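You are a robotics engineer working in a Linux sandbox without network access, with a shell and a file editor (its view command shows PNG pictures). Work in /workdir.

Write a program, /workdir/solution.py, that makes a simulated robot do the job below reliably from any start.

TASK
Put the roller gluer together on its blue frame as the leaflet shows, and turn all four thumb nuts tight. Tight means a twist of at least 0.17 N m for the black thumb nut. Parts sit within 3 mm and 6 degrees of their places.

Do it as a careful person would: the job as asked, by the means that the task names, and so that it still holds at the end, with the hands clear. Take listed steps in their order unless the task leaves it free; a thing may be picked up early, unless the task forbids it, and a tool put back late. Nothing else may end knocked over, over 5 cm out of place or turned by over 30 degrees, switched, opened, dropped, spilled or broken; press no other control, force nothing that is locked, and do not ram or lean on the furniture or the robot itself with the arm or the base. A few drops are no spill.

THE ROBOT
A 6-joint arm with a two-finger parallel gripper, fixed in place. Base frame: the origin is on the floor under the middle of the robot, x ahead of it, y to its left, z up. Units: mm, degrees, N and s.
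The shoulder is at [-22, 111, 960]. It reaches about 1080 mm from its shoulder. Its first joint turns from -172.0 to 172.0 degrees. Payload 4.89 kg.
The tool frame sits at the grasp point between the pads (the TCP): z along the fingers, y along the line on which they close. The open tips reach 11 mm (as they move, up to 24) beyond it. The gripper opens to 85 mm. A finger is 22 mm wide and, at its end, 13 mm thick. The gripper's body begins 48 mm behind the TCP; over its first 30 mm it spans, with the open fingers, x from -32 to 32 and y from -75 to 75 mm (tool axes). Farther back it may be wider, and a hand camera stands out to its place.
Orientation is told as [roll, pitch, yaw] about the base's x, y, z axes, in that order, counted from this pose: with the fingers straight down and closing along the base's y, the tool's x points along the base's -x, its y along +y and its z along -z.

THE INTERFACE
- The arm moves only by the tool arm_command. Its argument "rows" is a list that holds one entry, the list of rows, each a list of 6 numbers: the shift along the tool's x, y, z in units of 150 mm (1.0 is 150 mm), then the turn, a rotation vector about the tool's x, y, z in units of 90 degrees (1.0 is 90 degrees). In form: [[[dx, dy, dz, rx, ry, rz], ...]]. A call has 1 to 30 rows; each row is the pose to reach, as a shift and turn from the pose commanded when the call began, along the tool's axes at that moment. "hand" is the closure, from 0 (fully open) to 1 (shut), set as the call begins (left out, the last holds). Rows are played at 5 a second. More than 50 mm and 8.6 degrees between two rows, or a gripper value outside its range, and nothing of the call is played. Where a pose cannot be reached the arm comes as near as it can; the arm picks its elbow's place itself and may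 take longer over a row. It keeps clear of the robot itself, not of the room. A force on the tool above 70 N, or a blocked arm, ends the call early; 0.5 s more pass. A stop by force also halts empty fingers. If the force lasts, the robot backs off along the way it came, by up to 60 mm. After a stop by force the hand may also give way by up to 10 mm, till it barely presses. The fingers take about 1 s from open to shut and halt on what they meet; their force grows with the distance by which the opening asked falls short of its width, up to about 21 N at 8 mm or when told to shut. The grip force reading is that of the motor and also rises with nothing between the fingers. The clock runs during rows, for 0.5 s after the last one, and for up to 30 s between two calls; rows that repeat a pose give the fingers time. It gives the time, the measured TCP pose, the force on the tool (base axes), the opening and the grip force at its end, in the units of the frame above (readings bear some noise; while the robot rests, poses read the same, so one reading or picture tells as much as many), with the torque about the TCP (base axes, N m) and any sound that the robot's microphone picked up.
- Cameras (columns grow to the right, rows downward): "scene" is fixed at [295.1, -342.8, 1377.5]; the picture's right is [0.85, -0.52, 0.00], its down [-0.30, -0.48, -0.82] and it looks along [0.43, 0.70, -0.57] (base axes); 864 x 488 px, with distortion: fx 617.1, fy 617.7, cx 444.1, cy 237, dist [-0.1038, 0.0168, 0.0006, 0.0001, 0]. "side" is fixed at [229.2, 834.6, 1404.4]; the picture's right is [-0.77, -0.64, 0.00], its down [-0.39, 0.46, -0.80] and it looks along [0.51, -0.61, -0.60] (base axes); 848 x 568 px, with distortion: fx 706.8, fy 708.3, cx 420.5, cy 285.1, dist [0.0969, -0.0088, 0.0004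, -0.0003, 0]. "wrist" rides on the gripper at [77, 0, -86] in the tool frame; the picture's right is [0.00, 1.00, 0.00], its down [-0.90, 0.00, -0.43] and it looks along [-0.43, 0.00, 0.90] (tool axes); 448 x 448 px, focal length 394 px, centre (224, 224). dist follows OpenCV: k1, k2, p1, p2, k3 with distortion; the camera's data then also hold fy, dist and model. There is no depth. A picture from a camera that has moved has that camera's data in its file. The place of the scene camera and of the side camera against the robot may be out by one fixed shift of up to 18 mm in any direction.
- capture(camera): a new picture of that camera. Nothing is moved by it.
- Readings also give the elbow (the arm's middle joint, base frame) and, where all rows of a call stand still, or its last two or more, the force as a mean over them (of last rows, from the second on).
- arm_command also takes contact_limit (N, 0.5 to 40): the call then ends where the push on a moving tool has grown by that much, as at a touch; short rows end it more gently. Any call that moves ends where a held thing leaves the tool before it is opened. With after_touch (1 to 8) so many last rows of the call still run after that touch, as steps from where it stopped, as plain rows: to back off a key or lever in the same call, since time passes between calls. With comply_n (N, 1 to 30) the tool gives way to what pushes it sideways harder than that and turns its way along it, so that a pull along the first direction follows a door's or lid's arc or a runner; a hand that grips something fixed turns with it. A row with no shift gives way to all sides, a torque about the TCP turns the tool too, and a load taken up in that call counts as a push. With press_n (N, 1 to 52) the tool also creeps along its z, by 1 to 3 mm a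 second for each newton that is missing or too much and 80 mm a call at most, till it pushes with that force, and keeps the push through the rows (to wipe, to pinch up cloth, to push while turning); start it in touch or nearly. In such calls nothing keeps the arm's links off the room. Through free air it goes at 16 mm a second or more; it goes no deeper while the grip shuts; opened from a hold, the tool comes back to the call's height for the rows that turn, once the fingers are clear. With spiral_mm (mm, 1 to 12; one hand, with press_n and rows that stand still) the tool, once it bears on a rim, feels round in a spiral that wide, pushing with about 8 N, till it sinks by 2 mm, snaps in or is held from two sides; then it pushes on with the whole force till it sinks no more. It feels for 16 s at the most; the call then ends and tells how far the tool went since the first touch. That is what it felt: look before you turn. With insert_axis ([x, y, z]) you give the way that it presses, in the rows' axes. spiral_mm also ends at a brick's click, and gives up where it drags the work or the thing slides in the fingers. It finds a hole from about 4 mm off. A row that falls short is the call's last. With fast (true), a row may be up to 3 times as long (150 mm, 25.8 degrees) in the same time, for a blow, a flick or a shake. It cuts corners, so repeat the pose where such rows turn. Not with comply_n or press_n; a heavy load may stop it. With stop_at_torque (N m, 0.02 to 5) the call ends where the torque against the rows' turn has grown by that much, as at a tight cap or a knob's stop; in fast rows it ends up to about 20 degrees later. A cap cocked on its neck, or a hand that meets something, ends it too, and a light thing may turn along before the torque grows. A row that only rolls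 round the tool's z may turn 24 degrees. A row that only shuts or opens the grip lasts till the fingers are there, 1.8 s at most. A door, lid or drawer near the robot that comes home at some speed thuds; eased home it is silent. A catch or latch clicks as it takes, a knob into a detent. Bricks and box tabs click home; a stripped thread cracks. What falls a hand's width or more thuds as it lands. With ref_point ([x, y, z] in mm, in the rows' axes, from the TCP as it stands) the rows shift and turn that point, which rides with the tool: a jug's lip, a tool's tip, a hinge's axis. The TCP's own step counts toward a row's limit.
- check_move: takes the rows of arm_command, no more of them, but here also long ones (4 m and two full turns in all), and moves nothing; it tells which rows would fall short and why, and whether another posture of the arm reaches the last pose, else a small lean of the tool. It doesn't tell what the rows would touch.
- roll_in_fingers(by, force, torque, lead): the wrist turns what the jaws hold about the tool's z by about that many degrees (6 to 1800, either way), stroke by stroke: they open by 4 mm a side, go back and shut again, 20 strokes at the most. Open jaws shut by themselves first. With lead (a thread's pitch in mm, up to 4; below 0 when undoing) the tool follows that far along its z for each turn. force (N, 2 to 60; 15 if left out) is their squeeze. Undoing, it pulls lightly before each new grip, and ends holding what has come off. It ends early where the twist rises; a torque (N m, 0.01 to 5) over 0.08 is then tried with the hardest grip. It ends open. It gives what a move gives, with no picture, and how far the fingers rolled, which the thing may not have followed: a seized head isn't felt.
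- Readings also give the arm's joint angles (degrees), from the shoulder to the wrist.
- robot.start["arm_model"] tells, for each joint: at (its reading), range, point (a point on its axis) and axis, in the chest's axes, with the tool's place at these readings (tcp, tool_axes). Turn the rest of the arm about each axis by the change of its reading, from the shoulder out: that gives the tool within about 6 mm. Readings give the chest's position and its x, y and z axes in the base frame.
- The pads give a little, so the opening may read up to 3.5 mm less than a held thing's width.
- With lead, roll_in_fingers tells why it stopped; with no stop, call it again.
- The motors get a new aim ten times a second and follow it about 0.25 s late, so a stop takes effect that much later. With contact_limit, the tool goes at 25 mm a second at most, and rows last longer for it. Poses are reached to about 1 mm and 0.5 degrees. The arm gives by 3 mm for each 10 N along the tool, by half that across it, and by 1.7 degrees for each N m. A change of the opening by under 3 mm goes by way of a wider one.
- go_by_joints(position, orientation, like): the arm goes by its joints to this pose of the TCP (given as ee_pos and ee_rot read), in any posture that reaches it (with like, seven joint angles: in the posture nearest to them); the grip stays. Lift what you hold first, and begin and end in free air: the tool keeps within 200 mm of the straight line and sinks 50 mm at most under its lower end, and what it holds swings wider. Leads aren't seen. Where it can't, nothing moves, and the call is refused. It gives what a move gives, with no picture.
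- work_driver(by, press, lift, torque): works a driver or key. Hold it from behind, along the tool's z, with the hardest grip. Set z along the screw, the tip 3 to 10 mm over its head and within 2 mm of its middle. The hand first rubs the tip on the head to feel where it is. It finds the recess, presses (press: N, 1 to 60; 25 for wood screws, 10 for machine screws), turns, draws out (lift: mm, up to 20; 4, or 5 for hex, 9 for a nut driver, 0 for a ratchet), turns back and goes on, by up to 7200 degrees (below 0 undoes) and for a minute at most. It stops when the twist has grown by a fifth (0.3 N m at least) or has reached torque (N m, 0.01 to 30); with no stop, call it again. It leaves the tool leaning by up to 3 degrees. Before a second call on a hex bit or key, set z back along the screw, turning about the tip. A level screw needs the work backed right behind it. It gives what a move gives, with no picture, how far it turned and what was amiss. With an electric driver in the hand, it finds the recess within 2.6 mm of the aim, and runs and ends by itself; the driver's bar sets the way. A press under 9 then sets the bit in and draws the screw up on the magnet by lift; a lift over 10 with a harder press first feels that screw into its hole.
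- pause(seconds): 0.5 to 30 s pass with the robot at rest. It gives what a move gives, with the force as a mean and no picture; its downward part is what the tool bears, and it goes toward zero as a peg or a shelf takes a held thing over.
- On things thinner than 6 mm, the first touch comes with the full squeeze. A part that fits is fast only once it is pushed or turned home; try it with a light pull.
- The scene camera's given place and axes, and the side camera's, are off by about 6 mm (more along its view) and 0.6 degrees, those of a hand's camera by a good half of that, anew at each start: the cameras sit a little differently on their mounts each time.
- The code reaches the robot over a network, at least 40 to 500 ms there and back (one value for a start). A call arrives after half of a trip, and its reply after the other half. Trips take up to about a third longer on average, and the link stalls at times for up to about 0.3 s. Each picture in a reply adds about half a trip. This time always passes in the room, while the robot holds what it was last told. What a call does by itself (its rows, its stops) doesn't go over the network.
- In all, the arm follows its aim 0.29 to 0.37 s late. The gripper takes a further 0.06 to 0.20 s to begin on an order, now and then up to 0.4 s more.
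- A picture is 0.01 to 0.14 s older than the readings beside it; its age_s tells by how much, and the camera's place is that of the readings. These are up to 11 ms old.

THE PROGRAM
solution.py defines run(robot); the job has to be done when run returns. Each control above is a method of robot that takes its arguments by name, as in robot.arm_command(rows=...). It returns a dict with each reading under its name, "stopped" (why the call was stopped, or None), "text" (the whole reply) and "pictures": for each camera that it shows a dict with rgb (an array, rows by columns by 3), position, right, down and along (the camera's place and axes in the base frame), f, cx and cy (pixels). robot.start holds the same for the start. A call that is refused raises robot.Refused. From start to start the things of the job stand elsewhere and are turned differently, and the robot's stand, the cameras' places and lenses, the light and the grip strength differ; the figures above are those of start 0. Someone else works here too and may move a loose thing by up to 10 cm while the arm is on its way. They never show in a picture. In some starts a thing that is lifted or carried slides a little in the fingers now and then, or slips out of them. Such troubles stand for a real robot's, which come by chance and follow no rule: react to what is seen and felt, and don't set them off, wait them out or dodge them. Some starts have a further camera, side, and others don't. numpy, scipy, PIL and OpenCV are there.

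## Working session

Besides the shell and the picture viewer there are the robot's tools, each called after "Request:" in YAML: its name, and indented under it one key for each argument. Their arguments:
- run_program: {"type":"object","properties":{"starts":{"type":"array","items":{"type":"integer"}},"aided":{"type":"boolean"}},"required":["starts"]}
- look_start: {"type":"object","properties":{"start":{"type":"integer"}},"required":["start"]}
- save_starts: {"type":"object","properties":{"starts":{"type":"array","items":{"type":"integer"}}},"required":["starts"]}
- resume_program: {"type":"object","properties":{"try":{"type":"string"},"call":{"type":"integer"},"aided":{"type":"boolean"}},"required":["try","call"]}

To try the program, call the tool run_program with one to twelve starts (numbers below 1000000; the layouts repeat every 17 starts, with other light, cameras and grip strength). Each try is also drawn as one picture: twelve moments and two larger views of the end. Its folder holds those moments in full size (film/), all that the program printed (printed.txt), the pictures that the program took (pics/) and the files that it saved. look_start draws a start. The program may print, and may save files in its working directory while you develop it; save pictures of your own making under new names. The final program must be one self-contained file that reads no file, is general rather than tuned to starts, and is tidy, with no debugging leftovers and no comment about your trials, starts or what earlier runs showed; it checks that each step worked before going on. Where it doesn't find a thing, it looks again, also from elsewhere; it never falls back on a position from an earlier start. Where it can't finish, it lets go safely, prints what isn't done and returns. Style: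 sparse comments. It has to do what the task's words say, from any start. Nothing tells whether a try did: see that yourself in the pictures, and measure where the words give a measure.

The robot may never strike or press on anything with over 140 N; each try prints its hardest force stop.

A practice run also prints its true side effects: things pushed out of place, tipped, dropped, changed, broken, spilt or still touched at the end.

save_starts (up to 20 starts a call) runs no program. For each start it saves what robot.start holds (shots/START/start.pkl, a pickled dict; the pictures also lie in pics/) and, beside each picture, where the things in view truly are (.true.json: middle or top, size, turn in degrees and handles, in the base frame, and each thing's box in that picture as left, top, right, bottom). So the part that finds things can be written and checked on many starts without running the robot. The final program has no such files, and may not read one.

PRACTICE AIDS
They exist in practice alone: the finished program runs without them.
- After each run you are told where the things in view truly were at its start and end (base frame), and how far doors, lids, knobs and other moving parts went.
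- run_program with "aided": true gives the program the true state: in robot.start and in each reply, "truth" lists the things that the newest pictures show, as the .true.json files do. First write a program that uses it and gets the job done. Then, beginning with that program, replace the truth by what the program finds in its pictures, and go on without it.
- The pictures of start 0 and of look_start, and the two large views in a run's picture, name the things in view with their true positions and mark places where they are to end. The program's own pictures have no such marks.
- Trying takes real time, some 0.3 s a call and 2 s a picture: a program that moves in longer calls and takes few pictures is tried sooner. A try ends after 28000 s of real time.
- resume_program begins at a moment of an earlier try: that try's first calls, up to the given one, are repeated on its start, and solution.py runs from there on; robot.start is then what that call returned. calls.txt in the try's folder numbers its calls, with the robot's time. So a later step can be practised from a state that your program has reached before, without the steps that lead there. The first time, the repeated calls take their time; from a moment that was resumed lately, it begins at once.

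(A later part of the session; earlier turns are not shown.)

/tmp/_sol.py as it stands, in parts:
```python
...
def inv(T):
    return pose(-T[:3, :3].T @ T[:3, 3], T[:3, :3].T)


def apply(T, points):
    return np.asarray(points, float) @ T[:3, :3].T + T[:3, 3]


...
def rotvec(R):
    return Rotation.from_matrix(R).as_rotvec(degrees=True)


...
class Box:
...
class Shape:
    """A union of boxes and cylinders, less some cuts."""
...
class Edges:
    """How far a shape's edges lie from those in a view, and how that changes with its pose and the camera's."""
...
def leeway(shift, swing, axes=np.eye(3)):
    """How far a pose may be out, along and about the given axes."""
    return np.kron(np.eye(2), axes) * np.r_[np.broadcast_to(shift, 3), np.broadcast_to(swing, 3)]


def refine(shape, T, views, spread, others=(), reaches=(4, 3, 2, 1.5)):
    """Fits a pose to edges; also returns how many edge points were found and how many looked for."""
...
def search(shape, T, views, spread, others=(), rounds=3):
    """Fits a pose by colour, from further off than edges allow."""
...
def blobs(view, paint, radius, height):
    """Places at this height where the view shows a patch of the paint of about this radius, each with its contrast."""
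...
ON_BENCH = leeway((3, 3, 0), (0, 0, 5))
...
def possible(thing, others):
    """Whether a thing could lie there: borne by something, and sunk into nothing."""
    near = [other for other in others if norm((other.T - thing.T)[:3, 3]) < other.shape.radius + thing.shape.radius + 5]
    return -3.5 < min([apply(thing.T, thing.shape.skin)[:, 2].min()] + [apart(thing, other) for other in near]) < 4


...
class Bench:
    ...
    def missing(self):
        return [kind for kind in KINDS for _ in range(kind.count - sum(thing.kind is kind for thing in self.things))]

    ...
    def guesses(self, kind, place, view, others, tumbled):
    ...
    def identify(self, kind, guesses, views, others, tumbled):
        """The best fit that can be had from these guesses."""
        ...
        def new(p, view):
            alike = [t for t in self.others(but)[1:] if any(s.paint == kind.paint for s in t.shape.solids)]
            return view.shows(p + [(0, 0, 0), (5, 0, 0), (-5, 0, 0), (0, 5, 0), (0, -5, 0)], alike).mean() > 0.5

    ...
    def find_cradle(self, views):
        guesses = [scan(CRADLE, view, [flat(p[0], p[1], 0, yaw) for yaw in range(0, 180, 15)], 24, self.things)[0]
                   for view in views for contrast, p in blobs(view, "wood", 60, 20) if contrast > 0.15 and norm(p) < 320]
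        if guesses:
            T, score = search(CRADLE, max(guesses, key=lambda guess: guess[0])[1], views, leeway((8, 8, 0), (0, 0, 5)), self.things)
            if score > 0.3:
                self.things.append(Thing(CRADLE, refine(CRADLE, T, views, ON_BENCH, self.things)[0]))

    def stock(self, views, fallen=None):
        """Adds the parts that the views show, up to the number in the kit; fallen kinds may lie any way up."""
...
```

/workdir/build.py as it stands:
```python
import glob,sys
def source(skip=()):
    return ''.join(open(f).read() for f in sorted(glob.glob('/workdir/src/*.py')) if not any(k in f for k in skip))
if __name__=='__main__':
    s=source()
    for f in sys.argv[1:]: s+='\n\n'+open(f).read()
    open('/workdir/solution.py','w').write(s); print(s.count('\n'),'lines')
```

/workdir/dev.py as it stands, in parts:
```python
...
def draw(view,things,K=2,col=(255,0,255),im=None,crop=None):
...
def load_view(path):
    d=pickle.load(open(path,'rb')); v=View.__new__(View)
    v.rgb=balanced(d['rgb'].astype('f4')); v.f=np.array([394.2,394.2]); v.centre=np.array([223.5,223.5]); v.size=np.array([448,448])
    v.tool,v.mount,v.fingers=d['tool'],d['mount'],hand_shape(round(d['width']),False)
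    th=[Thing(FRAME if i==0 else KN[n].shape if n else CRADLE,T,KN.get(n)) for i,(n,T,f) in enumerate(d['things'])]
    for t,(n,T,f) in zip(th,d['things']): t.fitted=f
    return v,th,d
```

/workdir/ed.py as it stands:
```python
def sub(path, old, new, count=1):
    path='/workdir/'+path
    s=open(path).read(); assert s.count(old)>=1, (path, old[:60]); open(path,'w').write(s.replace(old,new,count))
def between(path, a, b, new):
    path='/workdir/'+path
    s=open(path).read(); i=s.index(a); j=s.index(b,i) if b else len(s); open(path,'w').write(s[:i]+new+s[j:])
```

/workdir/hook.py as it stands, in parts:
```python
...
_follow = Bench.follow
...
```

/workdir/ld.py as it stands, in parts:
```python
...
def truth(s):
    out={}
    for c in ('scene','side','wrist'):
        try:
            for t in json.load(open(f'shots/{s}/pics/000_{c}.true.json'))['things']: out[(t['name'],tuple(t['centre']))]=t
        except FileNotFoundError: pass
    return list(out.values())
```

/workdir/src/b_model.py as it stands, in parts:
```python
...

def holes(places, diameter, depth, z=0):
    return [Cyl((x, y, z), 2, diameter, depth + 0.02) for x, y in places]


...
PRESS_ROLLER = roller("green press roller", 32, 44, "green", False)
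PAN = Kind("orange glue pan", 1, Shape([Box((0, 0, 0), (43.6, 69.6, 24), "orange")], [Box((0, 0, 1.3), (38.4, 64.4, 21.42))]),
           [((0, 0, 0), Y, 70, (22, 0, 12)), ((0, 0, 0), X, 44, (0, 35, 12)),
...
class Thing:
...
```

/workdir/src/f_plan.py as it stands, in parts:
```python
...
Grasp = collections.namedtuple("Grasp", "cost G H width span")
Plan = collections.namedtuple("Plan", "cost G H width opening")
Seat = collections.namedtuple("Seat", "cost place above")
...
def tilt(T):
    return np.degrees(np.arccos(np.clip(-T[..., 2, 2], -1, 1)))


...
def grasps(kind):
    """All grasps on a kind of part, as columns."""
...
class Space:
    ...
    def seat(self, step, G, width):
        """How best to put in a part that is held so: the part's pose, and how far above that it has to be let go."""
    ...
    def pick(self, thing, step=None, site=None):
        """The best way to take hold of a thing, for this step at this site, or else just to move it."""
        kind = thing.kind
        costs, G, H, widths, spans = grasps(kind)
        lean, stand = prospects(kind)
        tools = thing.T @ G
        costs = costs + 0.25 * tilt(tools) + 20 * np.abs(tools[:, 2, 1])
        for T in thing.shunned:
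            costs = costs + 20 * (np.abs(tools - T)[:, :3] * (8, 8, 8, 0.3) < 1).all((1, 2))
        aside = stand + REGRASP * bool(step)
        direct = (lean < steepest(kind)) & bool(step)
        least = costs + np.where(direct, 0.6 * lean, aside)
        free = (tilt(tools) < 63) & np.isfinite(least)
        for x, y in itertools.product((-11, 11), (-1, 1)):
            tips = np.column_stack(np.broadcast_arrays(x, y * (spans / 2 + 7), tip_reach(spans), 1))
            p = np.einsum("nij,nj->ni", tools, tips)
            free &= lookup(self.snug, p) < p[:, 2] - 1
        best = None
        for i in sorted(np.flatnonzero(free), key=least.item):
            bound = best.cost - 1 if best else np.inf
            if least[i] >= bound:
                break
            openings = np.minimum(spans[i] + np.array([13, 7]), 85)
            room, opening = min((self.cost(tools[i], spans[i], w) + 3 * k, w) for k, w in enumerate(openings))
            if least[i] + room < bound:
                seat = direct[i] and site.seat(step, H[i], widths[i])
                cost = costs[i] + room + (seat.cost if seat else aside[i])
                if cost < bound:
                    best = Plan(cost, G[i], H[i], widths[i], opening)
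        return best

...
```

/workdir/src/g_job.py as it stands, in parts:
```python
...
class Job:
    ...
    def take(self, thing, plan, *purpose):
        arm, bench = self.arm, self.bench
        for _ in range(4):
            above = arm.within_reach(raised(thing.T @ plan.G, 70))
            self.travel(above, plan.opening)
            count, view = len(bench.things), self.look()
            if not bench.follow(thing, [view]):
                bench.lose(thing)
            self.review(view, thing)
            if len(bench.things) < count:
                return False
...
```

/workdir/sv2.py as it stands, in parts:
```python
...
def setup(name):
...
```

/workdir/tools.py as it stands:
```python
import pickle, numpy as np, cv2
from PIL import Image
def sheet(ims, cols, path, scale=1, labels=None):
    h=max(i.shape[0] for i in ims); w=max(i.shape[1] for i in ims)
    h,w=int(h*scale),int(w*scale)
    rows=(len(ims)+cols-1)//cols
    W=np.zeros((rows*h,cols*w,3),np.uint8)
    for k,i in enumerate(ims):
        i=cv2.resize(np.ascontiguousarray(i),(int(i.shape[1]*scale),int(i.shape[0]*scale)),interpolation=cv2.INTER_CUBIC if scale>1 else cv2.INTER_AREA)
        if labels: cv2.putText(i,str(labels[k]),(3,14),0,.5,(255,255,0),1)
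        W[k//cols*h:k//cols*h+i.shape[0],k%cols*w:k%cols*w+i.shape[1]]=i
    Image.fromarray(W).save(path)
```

View /tmp/a.png

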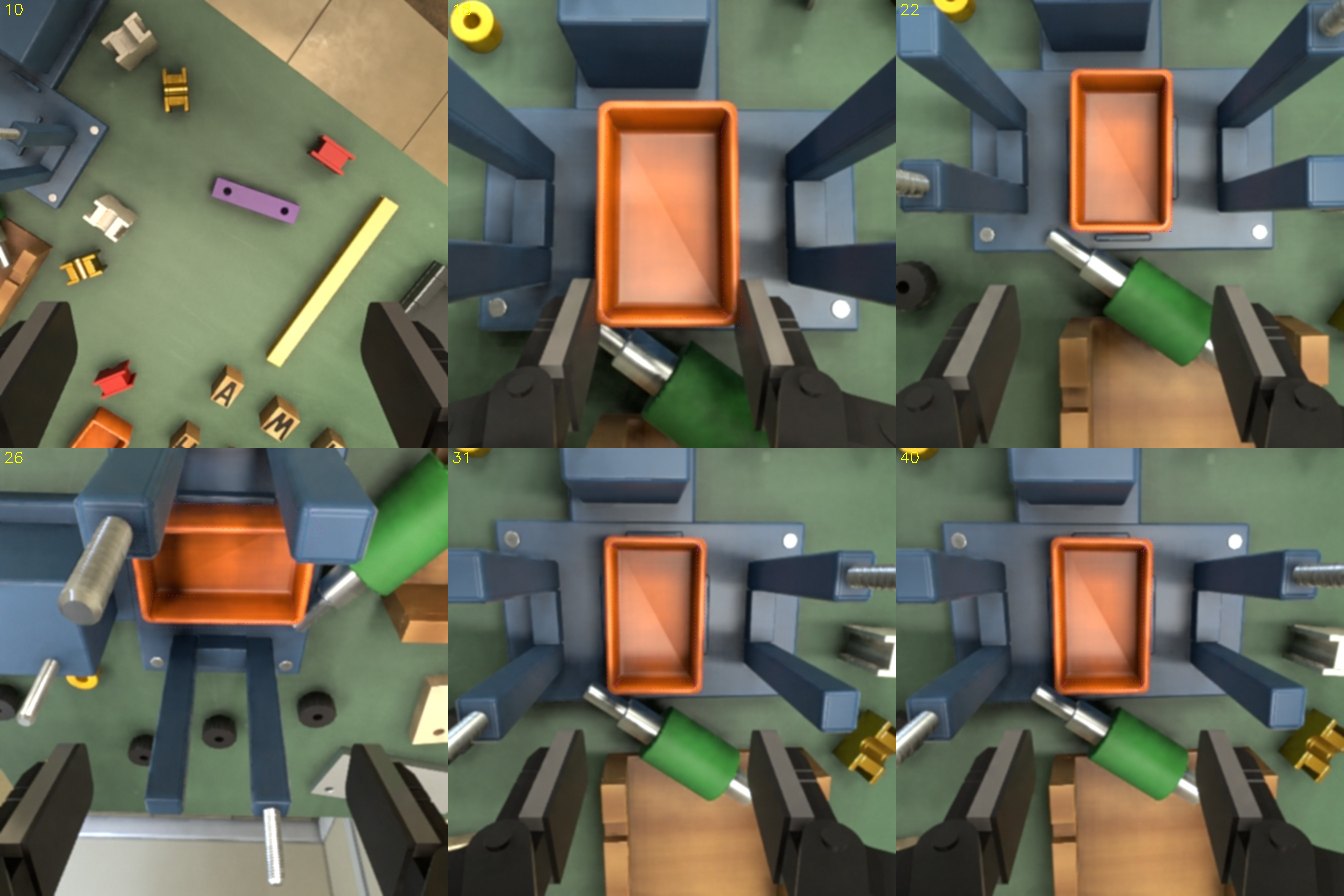

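```bash
cd /workdir && for d in runs/0[12]*; do [ -f $d/log.txt ] && grep -B1 -E "(ACCEPT|REJECT)" $d/log.txt | grep "follow" | sed -E "s#^#$d #" ; done > /tmp/insp.txt; python - <<'E'
import re,collections,numpy as np
D=collections.defaultdict(list)
for l in open('/tmp/insp.txt'):
    m=re.search(r'\] (\w+ \w+ \w+) True .* d \[(.*?)\] \[(.*?)\]',l)
    if m and l.startswith(('runs/02','runs/019')): D[m[1]].append(np.r_[np.array(m[2].split(),float),np.array(m[3].split(),float)])
np.set_printoptions(suppress=True,precision=1,linewidth=200)
for k,v in D.items():
    v=np.array(v); print(k,len(v),'med',np.median(v,0),'sd',v.std(0),'max',np.abs(v).max(0))
print(np.array(D['orange glue pan']))
E
```

```text
orange glue pan 21 med [-0.3 -0.2  0.8 -1.5  0.4  0.2] sd [0.6 0.5 2.6 2.  2.9 0.6] max [ 1.6  1.6 10.5  3.2  5.7  1.5]
brass lower bearing 29 med [ 0.   0.1 -0.8  0.1  0.  -0.1] sd [0.4 0.4 0.8 0.7 0.5 0.4] max [1.  1.1 4.  2.6 1.7 0.8]
brass glue roller 15 med [ 0.2  0.2 -0.2  0.   0.   0.1] sd [1.1 0.4 0.7 7.5 0.6 0.2] max [ 2.9  0.6  2.3 30.   2.2  0.4]
white middle bearing 29 med [-0.1 -0.1  0.5  0.3 -0.3  0. ] sd [0.5 0.7 0.9 1.2 0.8 0.4] max [1.2 1.9 2.7 5.9 2.  1.1]
green press roller 13 med [-0.2 -0.1 -1.2  0.  -0.1  0.1] sd [1.2 0.7 0.9 0.  0.7 0.3] max [2.7 1.3 2.  0.  2.6 0.8]
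red top bearing 25 med [-0.1  0.1 -0.8  0.1 -0.3  0.1] sd [0.4 0.4 0.6 0.6 1.1 0.3] max [0.9 0.9 1.8 2.2 2.6 0.6]
silver bridge plate 12 med [-0.4 -0.1 -0.6  0.6  0.1 -0.1] sd [0.5 0.5 0.4 0.4 0.2 0.3] max [0.8 1.1 1.4 1.3 0.5 0.5]
yellow rubber buffer 19 med [-0.2 -0.1 -1.   0.5  0.   0. ] sd [0.7 0.5 0.4 0.6 0.4 0. ] max [1.3 0.9 1.9 1.5 1.2 0. ]
black thumb nut 30 med [-0.1  0.  -0.2 -0.1  1.4  0. ] sd [ 0.4  0.5  1.1  0.8  1.4 12.6] max [ 0.9  1.1  2.2  2.   3.2 59.5]
cream feed plate 8 med [-0.1 -0.1 -0.2  0.1  0.   0.1] sd [0.8 0.4 0.4 0.1 0.2 0.1] max [1.2 0.7 0.9 0.2 0.5 0.3]
purple guide bar 8 med [-0.3 -0.1 -1.7  0.8  0.  -0.1] sd [0.5 0.5 0.8 0.8 0.2 0.3] max [1.  0.9 2.5 1.5 0.3 0.7]
[[ 1.   0.4 -0.4 -1.1  1.  -0.4]
 [-1.6 -1.6 -0.9 -1.4 -5.7  0.5]
 [-0.2  0.8  0.2  1.6 -5.3 -0.1]
 [-0.8  0.4  1.1 -1.6 -1.   0.1]
 [ 0.5  0.   0.8  3.  -2.1 -0.9]
 [ 0.1 -0.2  0.8 -1.5  0.5  1.5]
 [ 0.1  0.3  1.4 -1.7 -0.5  0.4]
 [-0.5 -0.2  1.1 -1.6  2.8  0.2]
 [ 0.3 -0.3  0.6 -1.9  1.1  0.2]
 [-0.9 -0.2  0.5 -1.  -0.3  0.2]
 [-0.5  0.6  1.5 -2.1  0.9  0.3]
 [ 0.1 -0.2  1.1  2.9  0.2  0.5]
 [-0.8  0.2  0.7 -1.5  0.4  0.3]
 [-0.4 -0.5  2.1  2.2  4.7 -0.9]
 [-0.8  0.4 10.5 -0.7 -3.6  0.9]
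 [-0.3 -0.4  1.   3.2  3.5 -0.4]
 [-0.7  0.2  8.  -2.1  5.4 -0.4]
 [-0.2 -0.4  2.   3.   4.2 -0.8]
 [ 0.2 -0.3  0.7 -1.6 -1.4  0.1]
 [-0.1 -0.2  0.5 -1.6  0.   0.4]
 [-0.3 -0.4  0.8 -2.1  0.8 -0.3]]
```

```bash
cd /workdir && cat dev.py | head -60; ls runs/022_start40/v01[0-9]* runs/022_start41/v01[0-9]*; python - <<'E'
from PIL import Image
a=[Image.open(f'runs/022_start47/o0{n}.jpg').crop((280,100,640,700)).resize((720,1200)) for n in (22,18)]
o=Image.new('RGB',(1440,1200)); o.paste(a[0],(0,0)); o.paste(a[1],(720,0)); o.resize((1080,900)).save('/tmp/a.png')
E
```

```text
# dev helpers: `from dev import *` gives the whole program plus drawing tools
import build, ld, pickle, time, json, glob
from tools import sheet
open('/tmp/_sol.py','w').write(build.source())
exec(compile(build.source(),'/tmp/_sol.py','exec'))
np.set_printoptions(suppress=True,precision=2,linewidth=200)
def draw(view,things,K=2,col=(255,0,255),im=None,crop=None):
    if im is None: im=cv2.resize(np.clip(view.rgb,0,255).astype('u1'),None,fx=K,fy=K,interpolation=cv2.INTER_CUBIC)
    for th in things:
        p=apply(th.T,th.shape.seen_edges(apply(inv(th.T),view.eye))[0])
        p=p[apply(inv(view.T),p)[:,2]>5]
        for u in (view.project(p)+.5)*K-.5:
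            if abs(u).max()<5000: cv2.circle(im,(int(round(u[0])),int(round(u[1]))),1 if K>2 else 0,col,-1)
    if crop is not None:
        c=((view.project(crop[0])+.5)*K).astype(int); h=int(crop[1]*K); im=np.pad(im,((h,h),(h,h),(0,0))); c=np.clip(c,0,im.shape[0]-2*h); im=im[c[1]:c[1]+2*h,c[0]:c[0]+2*h]
    return im
KN={k.name:k for k in KINDS}
def load_view(path):
    d=pickle.load(open(path,'rb')); v=View.__new__(View)
    v.rgb=balanced(d['rgb'].astype('f4')); v.f=np.array([394.2,394.2]); v.centre=np.array([223.5,223.5]); v.size=np.array([448,448])
    v.tool,v.mount,v.fingers=d['tool'],d['mount'],hand_shape(round(d['width']),False)
    th=[Thing(FRAME if i==0 else KN[n].shape if n else CRADLE,T,KN.get(n)) for i,(n,T,f) in enumerate(d['things'])]
    for t,(n,T,f) in zip(th,d['things']): t.fitted=f
    return v,th,d
runs/022_start40/v011_follow.pkl
runs/022_start40/v012_held.pkl
runs/022_start40/v013_follow.pkl
runs/022_start40/v014_follow.pkl
runs/022_start40/v015_held.pkl
runs/022_start40/v016_follow.pkl
runs/022_start40/v017_follow.pkl
runs/022_start40/v018_held.pkl
runs/022_start40/v019_follow.pkl
runs/022_start41/v011_follow.pkl
runs/022_start41/v012_follow.pkl
runs/022_start41/v013_held.pkl
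runs/022_start41/v014_follow.pkl
runs/022_start41/v015_follow.pkl
runs/022_start41/v016_held.pkl
runs/022_start41/v017_follow.pkl
runs/022_start41/v018_follow.pkl
runs/022_start41/v019_held.pkl
```

View /tmp/a.png

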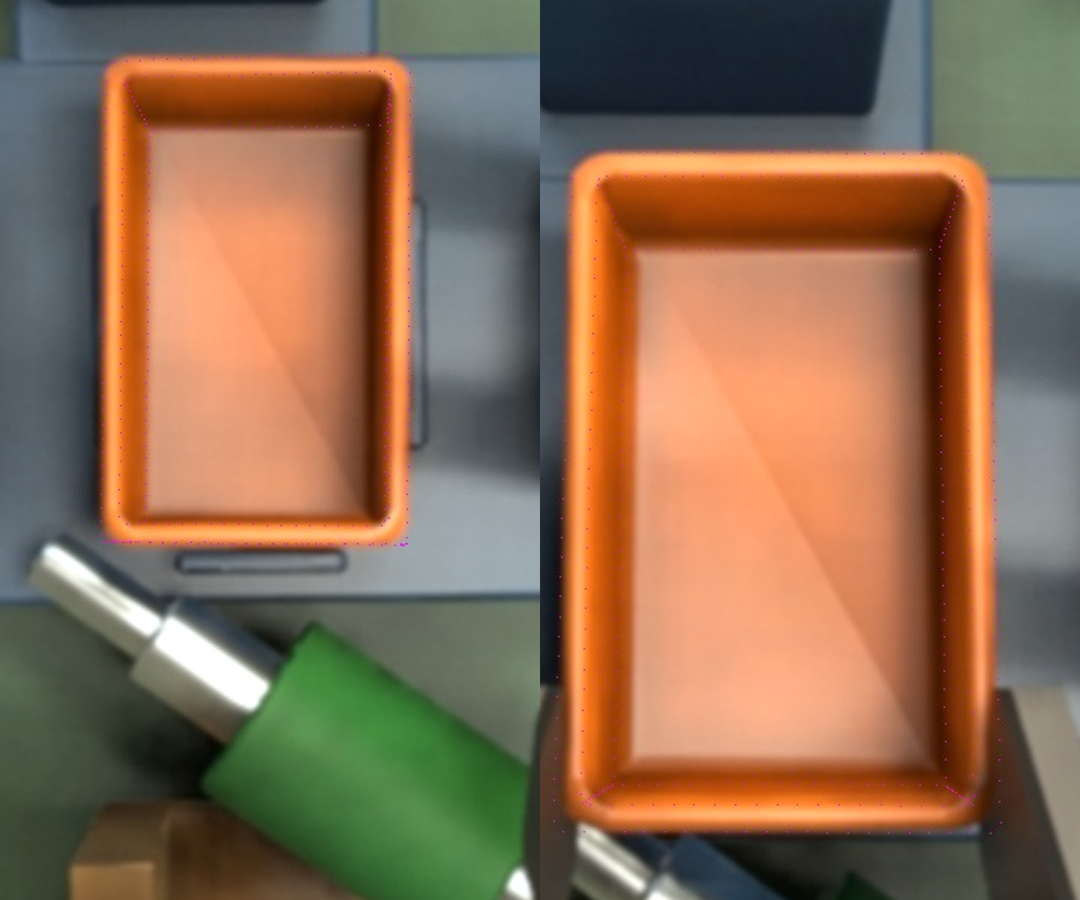

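```bash
cd /workdir && cat > t17.py <<'E'
from dev import *
from scipy.optimize import minimize
V=[]
for f in sorted(glob.glob('runs/02[012]*/v0[12]*_follow.pkl')):
    d=pickle.load(open(f,'rb')); n,T,_=d['things'][d['index']]
    if n=='orange glue pan' and T[2,2]>.999 and (abs(T[2,3]-12)<.1 or abs(T[2,3]-23)<.01 and 'start47' not in f):
        v,th,d=load_view(f); V.append((v,T,[t for i,t in enumerate(th) if i!=d['index']],f))
print(len(V))
def mk(p): return Shape([Box((0,0,0),(p[0],p[1],24),'orange')],[Box((0,0,(p[4]+12.02)/2),(p[2],p[3],12.02-p[4]))])
p0=np.array([43.6,69.6,38.4,64.4,-9.4]); P={}
for v,T,o,f in V: P[f]=refine(mk(p0),T,[v],ON_BENCH,o)[0]
def cost(p):
    s=mk(p); c=0;n=0
    for v,T,o,f in V:
        e=Edges(v,s,P[f],3,o); c+=(e.weight*(np.exp(-(e.off/1.0)**2))).sum(); n+=e.count
    return -c/n
p=p0.copy()
for it in range(3):
    for k in range(5):
        g=p[k]+np.arange(-2,2.1,.5)*(1 if it==0 else .5)*(2 if k==4 else 1); c=[cost(np.r_[p[:k],x,p[k+1:]]) for x in g]; p[k]=g[np.argmin(c)]
        if it==0: print(k,g,np.round(c,3)*100)
    for v,T,o,f in V: P[f]=refine(mk(p),P[f],[v],ON_BENCH,o)[0]
    print(p,cost(p))
for q in (p0,p):
    D=[]
    for v,T,o,f in V:
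        T2=refine(mk(q),P[f],[v],leeway(2,2),o)[0]; D.append(np.r_[(T2-P[f])[2,3],rotvec(P[f][:3,:3].T@T2[:3,:3])])
    D=np.array(D); print('mean',D.mean(0),'rms',np.sqrt((D**2).mean(0)),'max',np.abs(D).max(0))
E
OMP_NUM_THREADS=1 python t17.py
```

```text
37
0 [41.6 42.1 42.6 43.1 43.6 44.1 44.6 45.1 45.6] [-44.9 -47.6 -51.6 -55.3 -56.3 -53.6 -49.4 -46.4 -44.7]
1 [67.6 68.1 68.6 69.1 69.6 70.1 70.6 71.1 71.6] [-49.7 -49.8 -50.7 -53.3 -56.3 -55.6 -51.7 -48.3 -46.7]
2 [36.4 36.9 37.4 37.9 38.4 38.9 39.4 39.9 40.4] [-43.5 -45.4 -48.6 -52.8 -56.3 -56.2 -52.5 -48.1 -44.3]
3 [62.4 62.9 63.4 63.9 64.4 64.9 65.4 65.9 66.4] [-49.4 -49.3 -50.6 -53.3 -56.3 -56.9 -54.7 -51.7 -49.3]
4 [-13.4 -12.4 -11.4 -10.4  -9.4  -8.4  -7.4  -6.4  -5.4] [-62.6 -62.5 -54.9 -55.1 -56.9 -55.6 -55.3 -57.  -54.6]
[ 43.6  69.6  38.4  64.9 -13.4] -0.6378074134125635
[ 43.35  69.85  38.65  64.65 -13.4 ] -0.6510578864184202
[ 43.35  69.85  38.65  64.65 -15.4 ] -0.6565369524819471
mean [0.45 0.09 0.01 0.17] rms [0.66 1.18 1.16 0.29] max [1.82 2.58 4.31 1.04]
mean [ 0.07  0.03 -0.12  0.02] rms [0.62 0.44 0.52 0.17] max [1.57 0.98 1.76 0.4 ]
```

```bash
cd /workdir && python - <<'E'
s=open('t17.py').read()
s=s.replace("""def mk(p): return Shape([Box((0,0,0),(p[0],p[1],24),'orange')],[Box((0,0,(p[4]+12.02)/2),(p[2],p[3],12.02-p[4]))])
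p0=np.array([43.6,69.6,38.4,64.4,-9.4])""","""def mk(p):
    s=Shape([Box((0,0,0),(p[0],p[1],24),'orange')],[Box((0,0,1.01),(p[2],p[3],22.02))])
    s.points[np.isclose(s.points[:,2],-10)]*=(p[4]/p[2],p[5]/p[3],1); return s
p0=np.array([43.4,69.8,38.6,64.6,37.4,62.6])""").replace('range(5)','range(6)').replace('*(2 if k==4 else 1)','')
open('t17.py','w').write(s)
E
OMP_NUM_THREADS=1 python t17.py
```

```text
37
0 [41.4 41.9 42.4 42.9 43.4 43.9 44.4 44.9 45.4] [-46.  -48.5 -52.9 -57.3 -59.6 -57.5 -53.1 -49.2 -47.1]
1 [67.8 68.3 68.8 69.3 69.8 70.3 70.8 71.3 71.8] [-52.8 -52.8 -54.  -57.4 -59.6 -57.2 -52.7 -50.  -49.1]
2 [36.6 37.1 37.6 38.1 38.6 39.1 39.6 40.1 40.6] [-51.5 -51.6 -54.  -57.7 -59.6 -57.8 -53.8 -50.1 -47.1]
3 [62.6 63.1 63.6 64.1 64.6 65.1 65.6 66.1 66.6] [-50.8 -51.4 -53.6 -57.1 -59.6 -58.5 -55.5 -53.  -51.3]
4 [35.4 35.9 36.4 36.9 37.4 37.9 38.4 38.9 39.4] [-59.4 -59.4 -59.4 -59.5 -59.6 -59.7 -59.8 -60.5 -63.6]
5 [60.6 61.1 61.6 62.1 62.6 63.1 63.6 64.1 64.6] [-61.9 -62.6 -63.3 -63.6 -63.6 -63.1 -62.2 -61.4 -60.8]
[43.4 69.8 38.6 64.6 39.4 62.1] -0.6476459309830426
[43.4 69.8 38.6 64.6 39.4 62.1] -0.6475946916430027
[43.4 69.8 38.6 64.6 39.4 62.1] -0.6479030130739938
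mean [ 0.    0.08 -0.45 -0.06] rms [0.55 0.69 1.02 0.23] max [1.36 1.37 3.27 0.54]
mean [ 0.11  0.11 -0.16 -0.09] rms [0.68 0.76 0.43 0.24] max [1.72 1.55 0.97 0.71]
```

```bash
cd /workdir && python - <<'E'
import re
s=open('t17.py').read()
a=s.index('def mk'); b=s.index('P={}')
s=s[:a]+"""def mk(p):
    w,l,tx,ty=p
    return Shape([Box((0,0,-10.6),(w-2,l-2,2.8),'orange')]+[b for i in (-1,1) for b in (Box((i*(w-tx)/2,0,0),(tx,l,24),'orange'),Box((0,i*(l-ty)/2,0),(w,ty,24),'orange'))])
p0=np.array([43.4,69.8,2.4,2.6]); """+s[b:]
s=s.replace('range(6)','range(4)').replace('np.arange(-2,2.1,.5)','np.arange(-1,1.1,.25)')
open('t17.py','w').write(s)
E
OMP_NUM_THREADS=1 python t17.py
```

```text
37
0 [42.4  42.65 42.9  43.15 43.4  43.65 43.9  44.15 44.4 ] [-47.1 -51.5 -55.5 -58.9 -60.3 -59.6 -56.6 -52.1 -47. ]
1 [68.8  69.05 69.3  69.55 69.8  70.05 70.3  70.55 70.8 ] [-50.4 -53.3 -56.5 -59.3 -60.3 -59.1 -55.8 -51.5 -47.1]
2 [1.4  1.65 1.9  2.15 2.4  2.65 2.9  3.15 3.4 ] [-47.  -50.3 -54.6 -59.  -60.3 -57.8 -53.9 -50.6 -48.3]
3 [1.6  1.85 2.1  2.35 2.6  2.85 3.1  3.35 3.6 ] [-51.6 -53.4 -56.1 -59.3 -60.3 -58.  -55.2 -53.1 -52.4]
[43.4 69.8  2.4  2.6] -0.6089845939129681
[43.4 69.8  2.4  2.6] -0.6090345548288638
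[43.4 69.8  2.4  2.6] -0.6091984877941914
mean [ 0.02  0.06 -0.2   0.06] rms [0.64 0.45 0.59 0.18] max [1.65 1.32 2.25 0.36]
mean [ 0.02  0.06 -0.2   0.06] rms [0.64 0.45 0.59 0.18] max [1.65 1.32 2.25 0.36]
```

```bash
cd /workdir && grep -h "take <" runs/02[12]*/log.txt | grep -v "top bearing \[-5[45]" | sed -E 's/.*take <\w+ (\w+ \w+) .*<plan (c[0-9]+) (w[0-9/]+) G(\[[^]]*\]) (t[0-9]+)>.*/\1 \2 \3 \4 \5/; s/ +/ /g; s/\[ /[/; s/-0\./0./g; s/\.//g' | awk '{k=$1" "$2; $1="";$2=""; a[k]=a[k]";"$0} END{for(k in a) print k":"a[k]}' | sed -E 's/  +/ /g' | cut -c1-900
```

```text
middle bearing:; c0 w19/32 [0 0 34] t0; c4 w19/32 [0 0 34] t0; c0 w19/32 [0 0 34] t0; c4 w19/32 [0 0 34] t0; c5 w19/32 [0 0 34] t0; c7 w19/32 [0 0 34] t0; c1 w19/32 [0 0 34] t0; c4 w19/32 [0 0 34] t0; c4 w19/32 [0 0 34] t0; c4 w19/32 [0 0 34] t0; c5 w19/32 [0 0 34] t0; c31 w19/32 [0 20 34] t30; c0 w19/32 [0 0 34] t0; c4 w19/32 [0 0 34] t0; c5 w19/32 [0 0 34] t0; c5 w19/32 [0 0 34] t0; c6 w19/32 [0 0 34] t0; c0 w19/32 [0 0 34] t0; c5 w19/32 [0 0 34] t0; c2 w19/32 [0 0 34] t0; c6 w19/32 [0 0 34] t0; c5 w19/32 [0 0 34] t0; c54 w34/47 [-9 0 33] t15; c0 w19/32 [0 0 34] t0
press roller:; c17 w44/57 [0 -8 33] t0; c1 w32/45 [0 0 13] t0; c15 w44/57 [0 0 33] t0; c1 w32/45 [0 0 13] t0; c5 w32/45 [0 0 13] t0; c14 w44/57 [0 0 33] t0; c1 w32/45 [0 0 13] t0; c5 w32/45 [0 0 13] t0; c14 w32/45 [25 0 12] t10; c5 w32/45 [0 0 13] t0; c4 w32/45 [0 0 13] t0; c4 w32/45 [0 0 13] t0; c16 w44/57 [0 -4 33] t0
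glue pan:; c9 w70/83 [8 0 17] t0; c8 w70/83 [8 0 17] t0; c10 w70/83 [8 0 17] t0; c15 w70/83 [8 0 17] t0; c93 w70/83 [-31 0 19] t35; c105 w70/83 [-31 0 19] t35; c117 w70/83 [-31 0 19] t35; c129 w70/83 [-31 0 19] t35; c141 w70/83 [-31 0 19] t35; c153 w70/83 [-31 0 19] t35; c165 w70/83 [-31 0 19] t35; c177 w70/83 [-31 0 19] t35; c189 w70/83 [-31 0 19] t35; c201 w70/83 [-31 0 19] t35; c213 w70/83 [-31 0 19] t35; c225 w70/83 [-31 0 19] t35; c237 w70/83 [-31 0 19] t35; c249 w70/83 [-31 0 19] t35; c261 w70/83 [-31 0 19] t35; c273 w70/83 [-31 0 19] t35; c285 w70/83 [-31 0 19] t35; c297 w70/83 [-31 0 19] t35; c309 w70/83 [-31 0 19] t35; c321 w70/83 [-31 0 19] t35; c333 w70/83 [-31 0 19] t35; c345 w70/83 [-31 0 19] t35; c357 w70/83 [-31 0 19] t35; c369 w70/83 [-31 0 19] t35; c381 w70/83 [-31 0 19] t35; c393 w70/83 [-31 0 19] t35; c405 w70/83 [-31 0 19] t35; c417 w70/83 [-31 0 19] t35; c429 w70/83 
lower bearing:; c5 w19/32 [0 0 24] t0; c15 w19/32 [0 -2 25] t5; c19 w19/32 [0 -2 25] t5; c19 w19/32 [0 -2 25] t5; c5 w19/32 [0 0 24] t0; c10 w19/32 [0 0 24] t0; c7 w19/32 [0 -4 24] t0; c26 w19/32 [0 -26 23] t10; c9 w19/32 [0 0 24] t0; c19 w19/32 [0 22 24] t0; c9 w19/32 [0 0 24] t0; c10 w19/32 [0 -4 24] t0; c6 w19/32 [0 0 24] t0; c9 w19/32 [0 0 24] t0; c6 w19/32 [0 0 24] t0; c9 w19/32 [0 0 24] t0; c5 w19/32 [0 0 24] t0; c16 w19/26 [0 -8 24] t0; c5 w19/32 [0 0 24] t0; c5 w19/32 [0 0 24] t0; c6 w19/32 [0 0 24] t0; c6 w19/32 [0 0 24] t0; c18 w19/32 [0 9 30] t10; c10 w19/32 [0 0 24] t0; c10 w19/32 [0 0 24] t0; c5 w19/32 [0 0 24] t0; c28 w19/26 [0 -15 29] t20
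rubber buffer:; c4 w18/31 [0 0 22] t0; c5 w18/31 [0 0 22] t0; c4 w18/31 [0 0 22] t0; c4 w18/31 [0 0 22] t0; c4 w18/31 [0 0 22] t0; c5 w18/31 [0 0 22] t0; c20 w18/31 [-1 4 22] t10; c4 w18/31 [0 0 22] t0; c4 w18/31 [0 0 22] t0; c4 w18/31 [0 0 22] t0; c4 w18/31 [0 0 22] t0; c4 w18/31 [0 0 22] t0; c7 w18/31 [0 0 22] t0; c4 w18/31 [0 0 22] t0; c4 w18/31 [0 0 22] t0; c4 w18/31 [0 0 22] t0; c4 w18/31 [0 0 22] t0; c4 w18/31 [0 0 22] t0; c34 w18/31 [1 -2 24] t25
glue roller:; c4 w48/61 [0 0 13] t0; c8 w48/61 [4 0 10] t0; c3 w48/61 [0 0 13] t0; c22 w17/30 [0 -18 32] t30; c6 w48/61 [0 0 13] t0; c20 w17/30 [0 0 37] t0; c4 w48/61 [0 0 13] t0; c5 w48/61 [0 0 13] t0; c3 w48/61 [0 0 13] t0; c16 w17/30 [0 0 37] t0; c15 w17/30 [0 0 37] t0; c18 w17/30 [0 0 37] t0; c16 w17/30 [0 0 37] t0; c11 w17/30 [0 0 37] t0; c3 w48/61 [0 0 13] t0
bridge plate:; c1 w12/25 [0 0 27] t0; c1 w12/25 [0 0 27] t0; c1 w12/25 [0 0 27] t0; c1 w12/25 [0 0 27] t0; c1 w12/25 [0 0 27] t0; c1 w12/25 [0 0 27] t0; c1 w12/25 [0 0 27] t0; c0 w12/25 [0 0 27] t0; c1 w12/25 [0 0 27] t0
thumb nut:; c0 w24/36 [0 0 21] t0; c0 w24/36 [0 0 21] t0; c1 w24/36 [0 0 21] t0; c1 w24/36 [0 0 21] t0; c0 w24/36 [0 0 21] t0; c1 w24/36 [0 0 21] t0; c4 w24/36 [-8 0 21] t0; c4 w24/36 [-7 -4 21] t0; c0 w24/36 [0 0 21] t0; c0 w24/36 [0 0 21] t0; c0 w24/36 [0 0 21] t0; c0 w24/36 [0 0 21] t0; c0 w24/36 [0 0 21] t0; c0 w24/36 [0 0 21] t0; c0 w24/36 [0 0 21] t0; c1 w24/36 [0 0 21] t0; c0 w24/36 [0 0 21] t0; c1 w24/36 [0 0 23] t0; c1 w24/36 [0 0 23] t0; c5 w24/36 [4 7 21] t0; c1 w24/36 [0 0 23] t0; c5 w24/36 [0 0 24] t0; c17 w24/36 [-8 0 26] t0; c0 w24/36 [0 0 21] t0; c0 w24/36 [0 0 21] t0; c0 w24/36 [0 0 21] t0; c1 w24/36 [0 0 21] t0; c0 w24/36 [0 0 21] t0; c1 w24/36 [0 0 21] t0; c3 w24/36 [4 -1 21] t0; c4 w24/36 [0 0 21] t0; c0 w24/36 [0 0 21] t0;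 c0 w24/36 [0 0 21] t0; c0 w24/36 [0 0 21] t0; c0 w24/36 [0 0 21] t0; c0 w24/36 [0 0 21] t0; c0 w24/36 [0 0 21] t0; c4 w24/36 [-2 8 21] t0; c53 w24
feed plate:; c2 w58/71 [0 0 16] t0; c10 w58/71 [0 8 16] t0; c2 w58/71 [0 0 16] t0; c2 w58/71 [0 0 16] t0; c2 w58/71 [0 0 16] t0; c2 w58/71 [0 0 16] t0; c4 w58/71 [0 0 16] t0; c8 w58/71 [0 -4 16] t0
top bearing:; c4 w19/32 [0 0 24] t0; c8 w19/32 [0 0 24] t0; c4 w19/32 [0 0 24] t0; c4 w19/32 [0 0 24] t0; c4 w19/32 [0 0 24] t0; c9 w19/32 [0 0 24] t0; c6 w19/32 [0 4 24] t0; c8 w19/32 [0 0 24] t0; c9 w19/32 [0 0 24] t0; c5 w19/32 [0 0 24] t0; c9 w19/32 [0 0 24] t0; c4 w19/32 [0 0 24] t0; c9 w19/32 [0 0 24] t0; c14 w19/32 [0 -22 24] t0; c5 w19/32 [0 0 24] t0; c9 w19/32 [0 8 24] t0; c8 w19/32 [0 -8 24] t0; c5 w19/32 [0 0 24] t0; c7 w19/32 [0 4 24] t0; c4 w19/32 [0 0 24] t0; c54 w34/47 [-6 0 24] t15; c4 w19/32 [0 0 24] t0
guide bar:; c4 w18/31 [0 0 21] t0; c0 w18/31 [0 0 21] t0; c1 w18/31 [0 0 21] t0; c5 w18/31 [0 0 21] t0; c8 w18/31 [0 -2 21] t5; c7 w18/31 [0 0 21] t0; c2 w18/31 [0 0 21] t0; c34 w18/31 [0 -27 25] t25
```

```bash
cd /workdir && cat sv2.py; cat sv.py | head -50; cat ld.py; ls runs | tr '\n' ' '
```

```text
# survey sets (raw pictures) from runs; frame pose + mount cached
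from dev import *
from PIL import Image
import os
def raw(run):
    fs=sorted(glob.glob(f'runs/{run}/pics/*_wrist.json'))[1:]; out=[]
    for f in fs:
        j=json.load(open(f)); j['rgb']=np.array(Image.open(f[:-5]+'.png').convert('RGB')); out.append(j)
    return out
def pics(name):
    if isinstance(name,int): return [dict(p,w=w) for n,p,T,w in ld.shots(name)]
    return raw(name)[:10]
def setup(name):
    P=pics(name); c=f'cache/{name}.pkl'; mount=GIVEN_MOUNT.copy(); V=[View(p,flat(0,0,-BENCH),mount,p.get('w',85)) for p in P]
    if os.path.exists(c): F,m=pickle.load(open(c,'rb')); mount[:]=m
    else:
        p=max(blobs(V[0],'blue',75,30),key=lambda b:b[0])[1]
        g=scan(FRAME,V[0],[flat(p[0],p[1],0,a)@flat(0,25,0) for a in range(0,360,15)],24)
        F,sc=search(FRAME,g[0][1],V[:5],leeway((5,5,3),(0,0,4)))
        F,su=calibrate(mount,F,V[:5],(8,6,4,3,2)); F,su=calibrate(mount,F,V,(4,3,2,2,1.5,1.5)); pickle.dump((F,mount),open(c,'wb'))
    for v in V: v.tool=inv(F)@v.tool
    return V,flat(0,0,BENCH)@F
def layout(name): return name%17 if isinstance(name,int) else int(name.split('start')[1])%17
def sets(): return list(range(17))+[os.path.basename(d) for d in sorted(glob.glob('runs/*')) if os.path.exists(d+'/log.txt') and int(os.path.basename(d)[:3])>=19 and os.path.exists(d+'/truth0.pkl')]
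if __name__=='__main__':
    import sys
    for name in eval(sys.argv[1]):
        V,F=setup(name); t=time.time(); B=Bench(); B.find_cradle(V); B.stock(V); B.stock(V); t=time.time()-t; msg=[]
        for tr in ld.truth(layout(name)):
            k=KN[tr['name']]; c=apply(inv(F),tr['centre']); cand=B.loose(k)
            if not cand: msg.append('MISSING '+k.name); continue
            th=min(cand,key=lambda x:norm(x.T[:3,3]-c)); e=norm(apply(th.T,(13.5*(k is GLUE_ROLLER),0,0))-c); per=360 if k in(GLUE_ROLLER,FEED) else 180
            ya=0 if k.spin is Z else (yaw_of((F@th.T)[:,0])-tr['yaw']+per/2)%per-per/2
            if e>2.7 or abs(ya)>3: msg.append(f'{k.name} off {e:.1f} yaw {ya:.0f}')
        S=[Sighting(th.kind,th.T,V,ON_BENCH,B.others(th),(1.5,)) for th in B.loose()]
        if len(B.things)==20 and not msg: pickle.dump([(th.kind and th.kind.name,th.T) for th in B.things],open(f'cache/things{layout(name)}.pkl','wb'))
        print(name,len(B.things),msg,[(th.kind.name.split()[-2],np.round([x.colour,x.edges,x.ground],2).tolist()) for x,th in sorted(zip(S,B.loose()),key=lambda a:a[0].merit)[:1]],round(t),flush=True)
import pickle,sys,numpy as np
from tools import sheet
s=int(sys.argv[1])
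sh=pickle.load(open(f'runs/011_start{s}/shots.pkl','rb'))
sheet([x[1]['rgb'] for x in sh],4,'pics/sv.png',1,[x[0] for x in sh])
import pickle, glob, json, numpy as np
def shots(s):
    return pickle.load(open(glob.glob(f'runs/01[12]_start{s}/shots.pkl')[0],'rb'))
def start(s):
    return pickle.load(open(f'shots/{s}/start.pkl','rb'))
def truth(s):
    out={}
    for c in ('scene','side','wrist'):
        try:
            for t in json.load(open(f'shots/{s}/pics/000_{c}.true.json'))['things']: out[(t['name'],tuple(t['centre']))]=t
        except FileNotFoundError: pass
    return list(out.values())
002_start1 003_start0 004_start0 005_start0 007_start0 009_start0 010_start0 011_start1 011_start2 011_start3 011_start4 011_start5 011_start6 011_start7 011_start8 011_start9 012_start0 012_start10 012_start11 012_start12 012_start13 012_start14 012_start15 012_start16 013_start0 014_start0 015_start1 016_start1 017_start1 018_start11 018_start3 019_start19 019_start20 019_start24 019_start29 020_start29 021_start34 021_start36 021_start38 021_start46 022_start39 022_start40 022_start41 022_start42 022_start45 022_start47 022_start48 022_start63 023_start45 
```

```bash
cd /workdir && python - <<'E'
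from ed import *
sub('src/b_model.py','''def holes(places''','''def pan_shape():
    walls = [Box((20.5 * i, 0, 0), (2.4, 69.8, 24), "orange") for i in (-1, 1)]
    ends = [Box((0, 33.6 * i, 0), (43.4, 2.6, 24), "orange") for i in (-1, 1)]
    return Shape([Box((0, 0, -10.6), (41.4, 67.8, 2.8), "orange"), *walls, *ends])


def holes(places''')
sub('src/b_model.py','''Shape([Box((0, 0, 0), (43.6, 69.6, 24), "orange")], [Box((0, 0, 1.3), (38.4, 64.4, 21.42))]),''','''pan_shape(),''')
sub('src/f_plan.py','''        costs, G, H, widths, spans = grasps(kind)
''','''        flaws, G, H, widths, spans = grasps(kind)
''')
sub('src/f_plan.py','''        costs = costs + 0.25 * tilt(tools) + 20 * np.abs(tools[:, 2, 1])
        for T in thing.shunned:
            costs = costs + 20 * (np.abs(tools - T)[:, :3] * (8, 8, 8, 0.3) < 1).all((1, 2))
''','''        costs = flaws + 0.25 * tilt(tools) + 20 * np.abs(tools[:, 2, 1])
        for T in thing.shunned:
            alike = (np.abs(tools[:, :3, 1] @ T[:3, 1]) > 0.95) & (tools[:, :3, 2] @ T[:3, 2] > 0.97)
            costs = costs + 20 * alike * np.exp(-(((tools - T)[:, :3, 3] / (25, 25, 6)) ** 2).sum(1))
''')
sub('src/f_plan.py','''np.where(direct, 0.6 * lean, aside)''','''np.where(direct, np.minimum(0.6 * lean + 2 * flaws, aside), aside)''')
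sub('src/f_plan.py','''(seat.cost if seat else aside[i])
                if cost < bound:
                    best = Plan(cost, G[i], H[i], widths[i], opening)''','''min(seat.cost + 2 * flaws[i] if seat else np.inf, aside[i])
                if cost < bound:
                    best = Plan(cost, G[i], H[i], widths[i], opening, cost < costs[i] + room + aside[i])''')
sub('src/f_plan.py','"cost G H width opening")','"cost G H width opening direct")')
E
cat > t18.py <<'E'
from sv2 import *
V,F=setup('022_start47'); B=Bench(); B.find_cradle(V); B.stock(V); print([k.name for k in B.missing()])
tr=[t for t in ld.truth(13) if 'press' in t['name']][0]; c=apply(inv(F),tr['centre']); print(c, tr['yaw'])
k=PRESS_ROLLER
for i,v in enumerate(V):
    for con,p in blobs(v,'green',k.radius,16):
        g=B.guesses(k,p,v,B.things,False); s=B.identify(k,g,V,B.things,False)
        print(i,round(con,2),p,round(g[0][0],2),s.T[:3,3],s.T[:3,0],np.round([s.colour,s.edges,s.ground],2),s.sound,possible(Thing(k.shape,s.T),B.things))
sheet([draw(v,[],1) for v in V],5,'/tmp/a.png')
E
OMP_NUM_THREADS=1 python t18.py
```

```text
['green press roller']
[-17.23  72.38  21.  ] 55.0
0 0.49 [-22.04  77.2   16.  ] 0.63 [-17.14  72.31  20.45] [-0.82  0.57  0.07] [0.69 0.87 0.86] True False
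1 0.48 [-21.83  78.39  16.  ] 0.68 [-17.1   72.3   20.47] [-0.82  0.57  0.07] [0.69 0.88 0.86] True False
2 0.46 [-18.84  80.94  16.  ] 0.56 [-17.11  72.3   20.44] [-0.82  0.57  0.07] [0.68 0.88 0.86] True False
3 0.49 [-16.05  73.67  16.  ] 0.55 [-17.11  72.3   20.44] [-0.82  0.57  0.07] [0.68 0.88 0.86] True False
4 0.49 [-24.81  74.66  16.  ] 0.7 [-17.12  72.32  20.43] [-0.82  0.57  0.07] [0.69 0.88 0.87] True False
5 0.06 [-10.23  71.84  16.  ] 0.25 [-17.12  72.31  20.44] [-0.82  0.57  0.07] [0.69 0.88 0.87] True False
7 0.46 [-19.35  71.39  16.  ] 0.6 [-17.12  72.31  20.43] [-0.82  0.57  0.07] [0.69 0.88 0.86] True False
8 0.48 [-22.76  80.79  16.  ] 0.57 [-17.12  72.31  20.43] [-0.82  0.57  0.07] [0.69 0.88 0.87] True False
```

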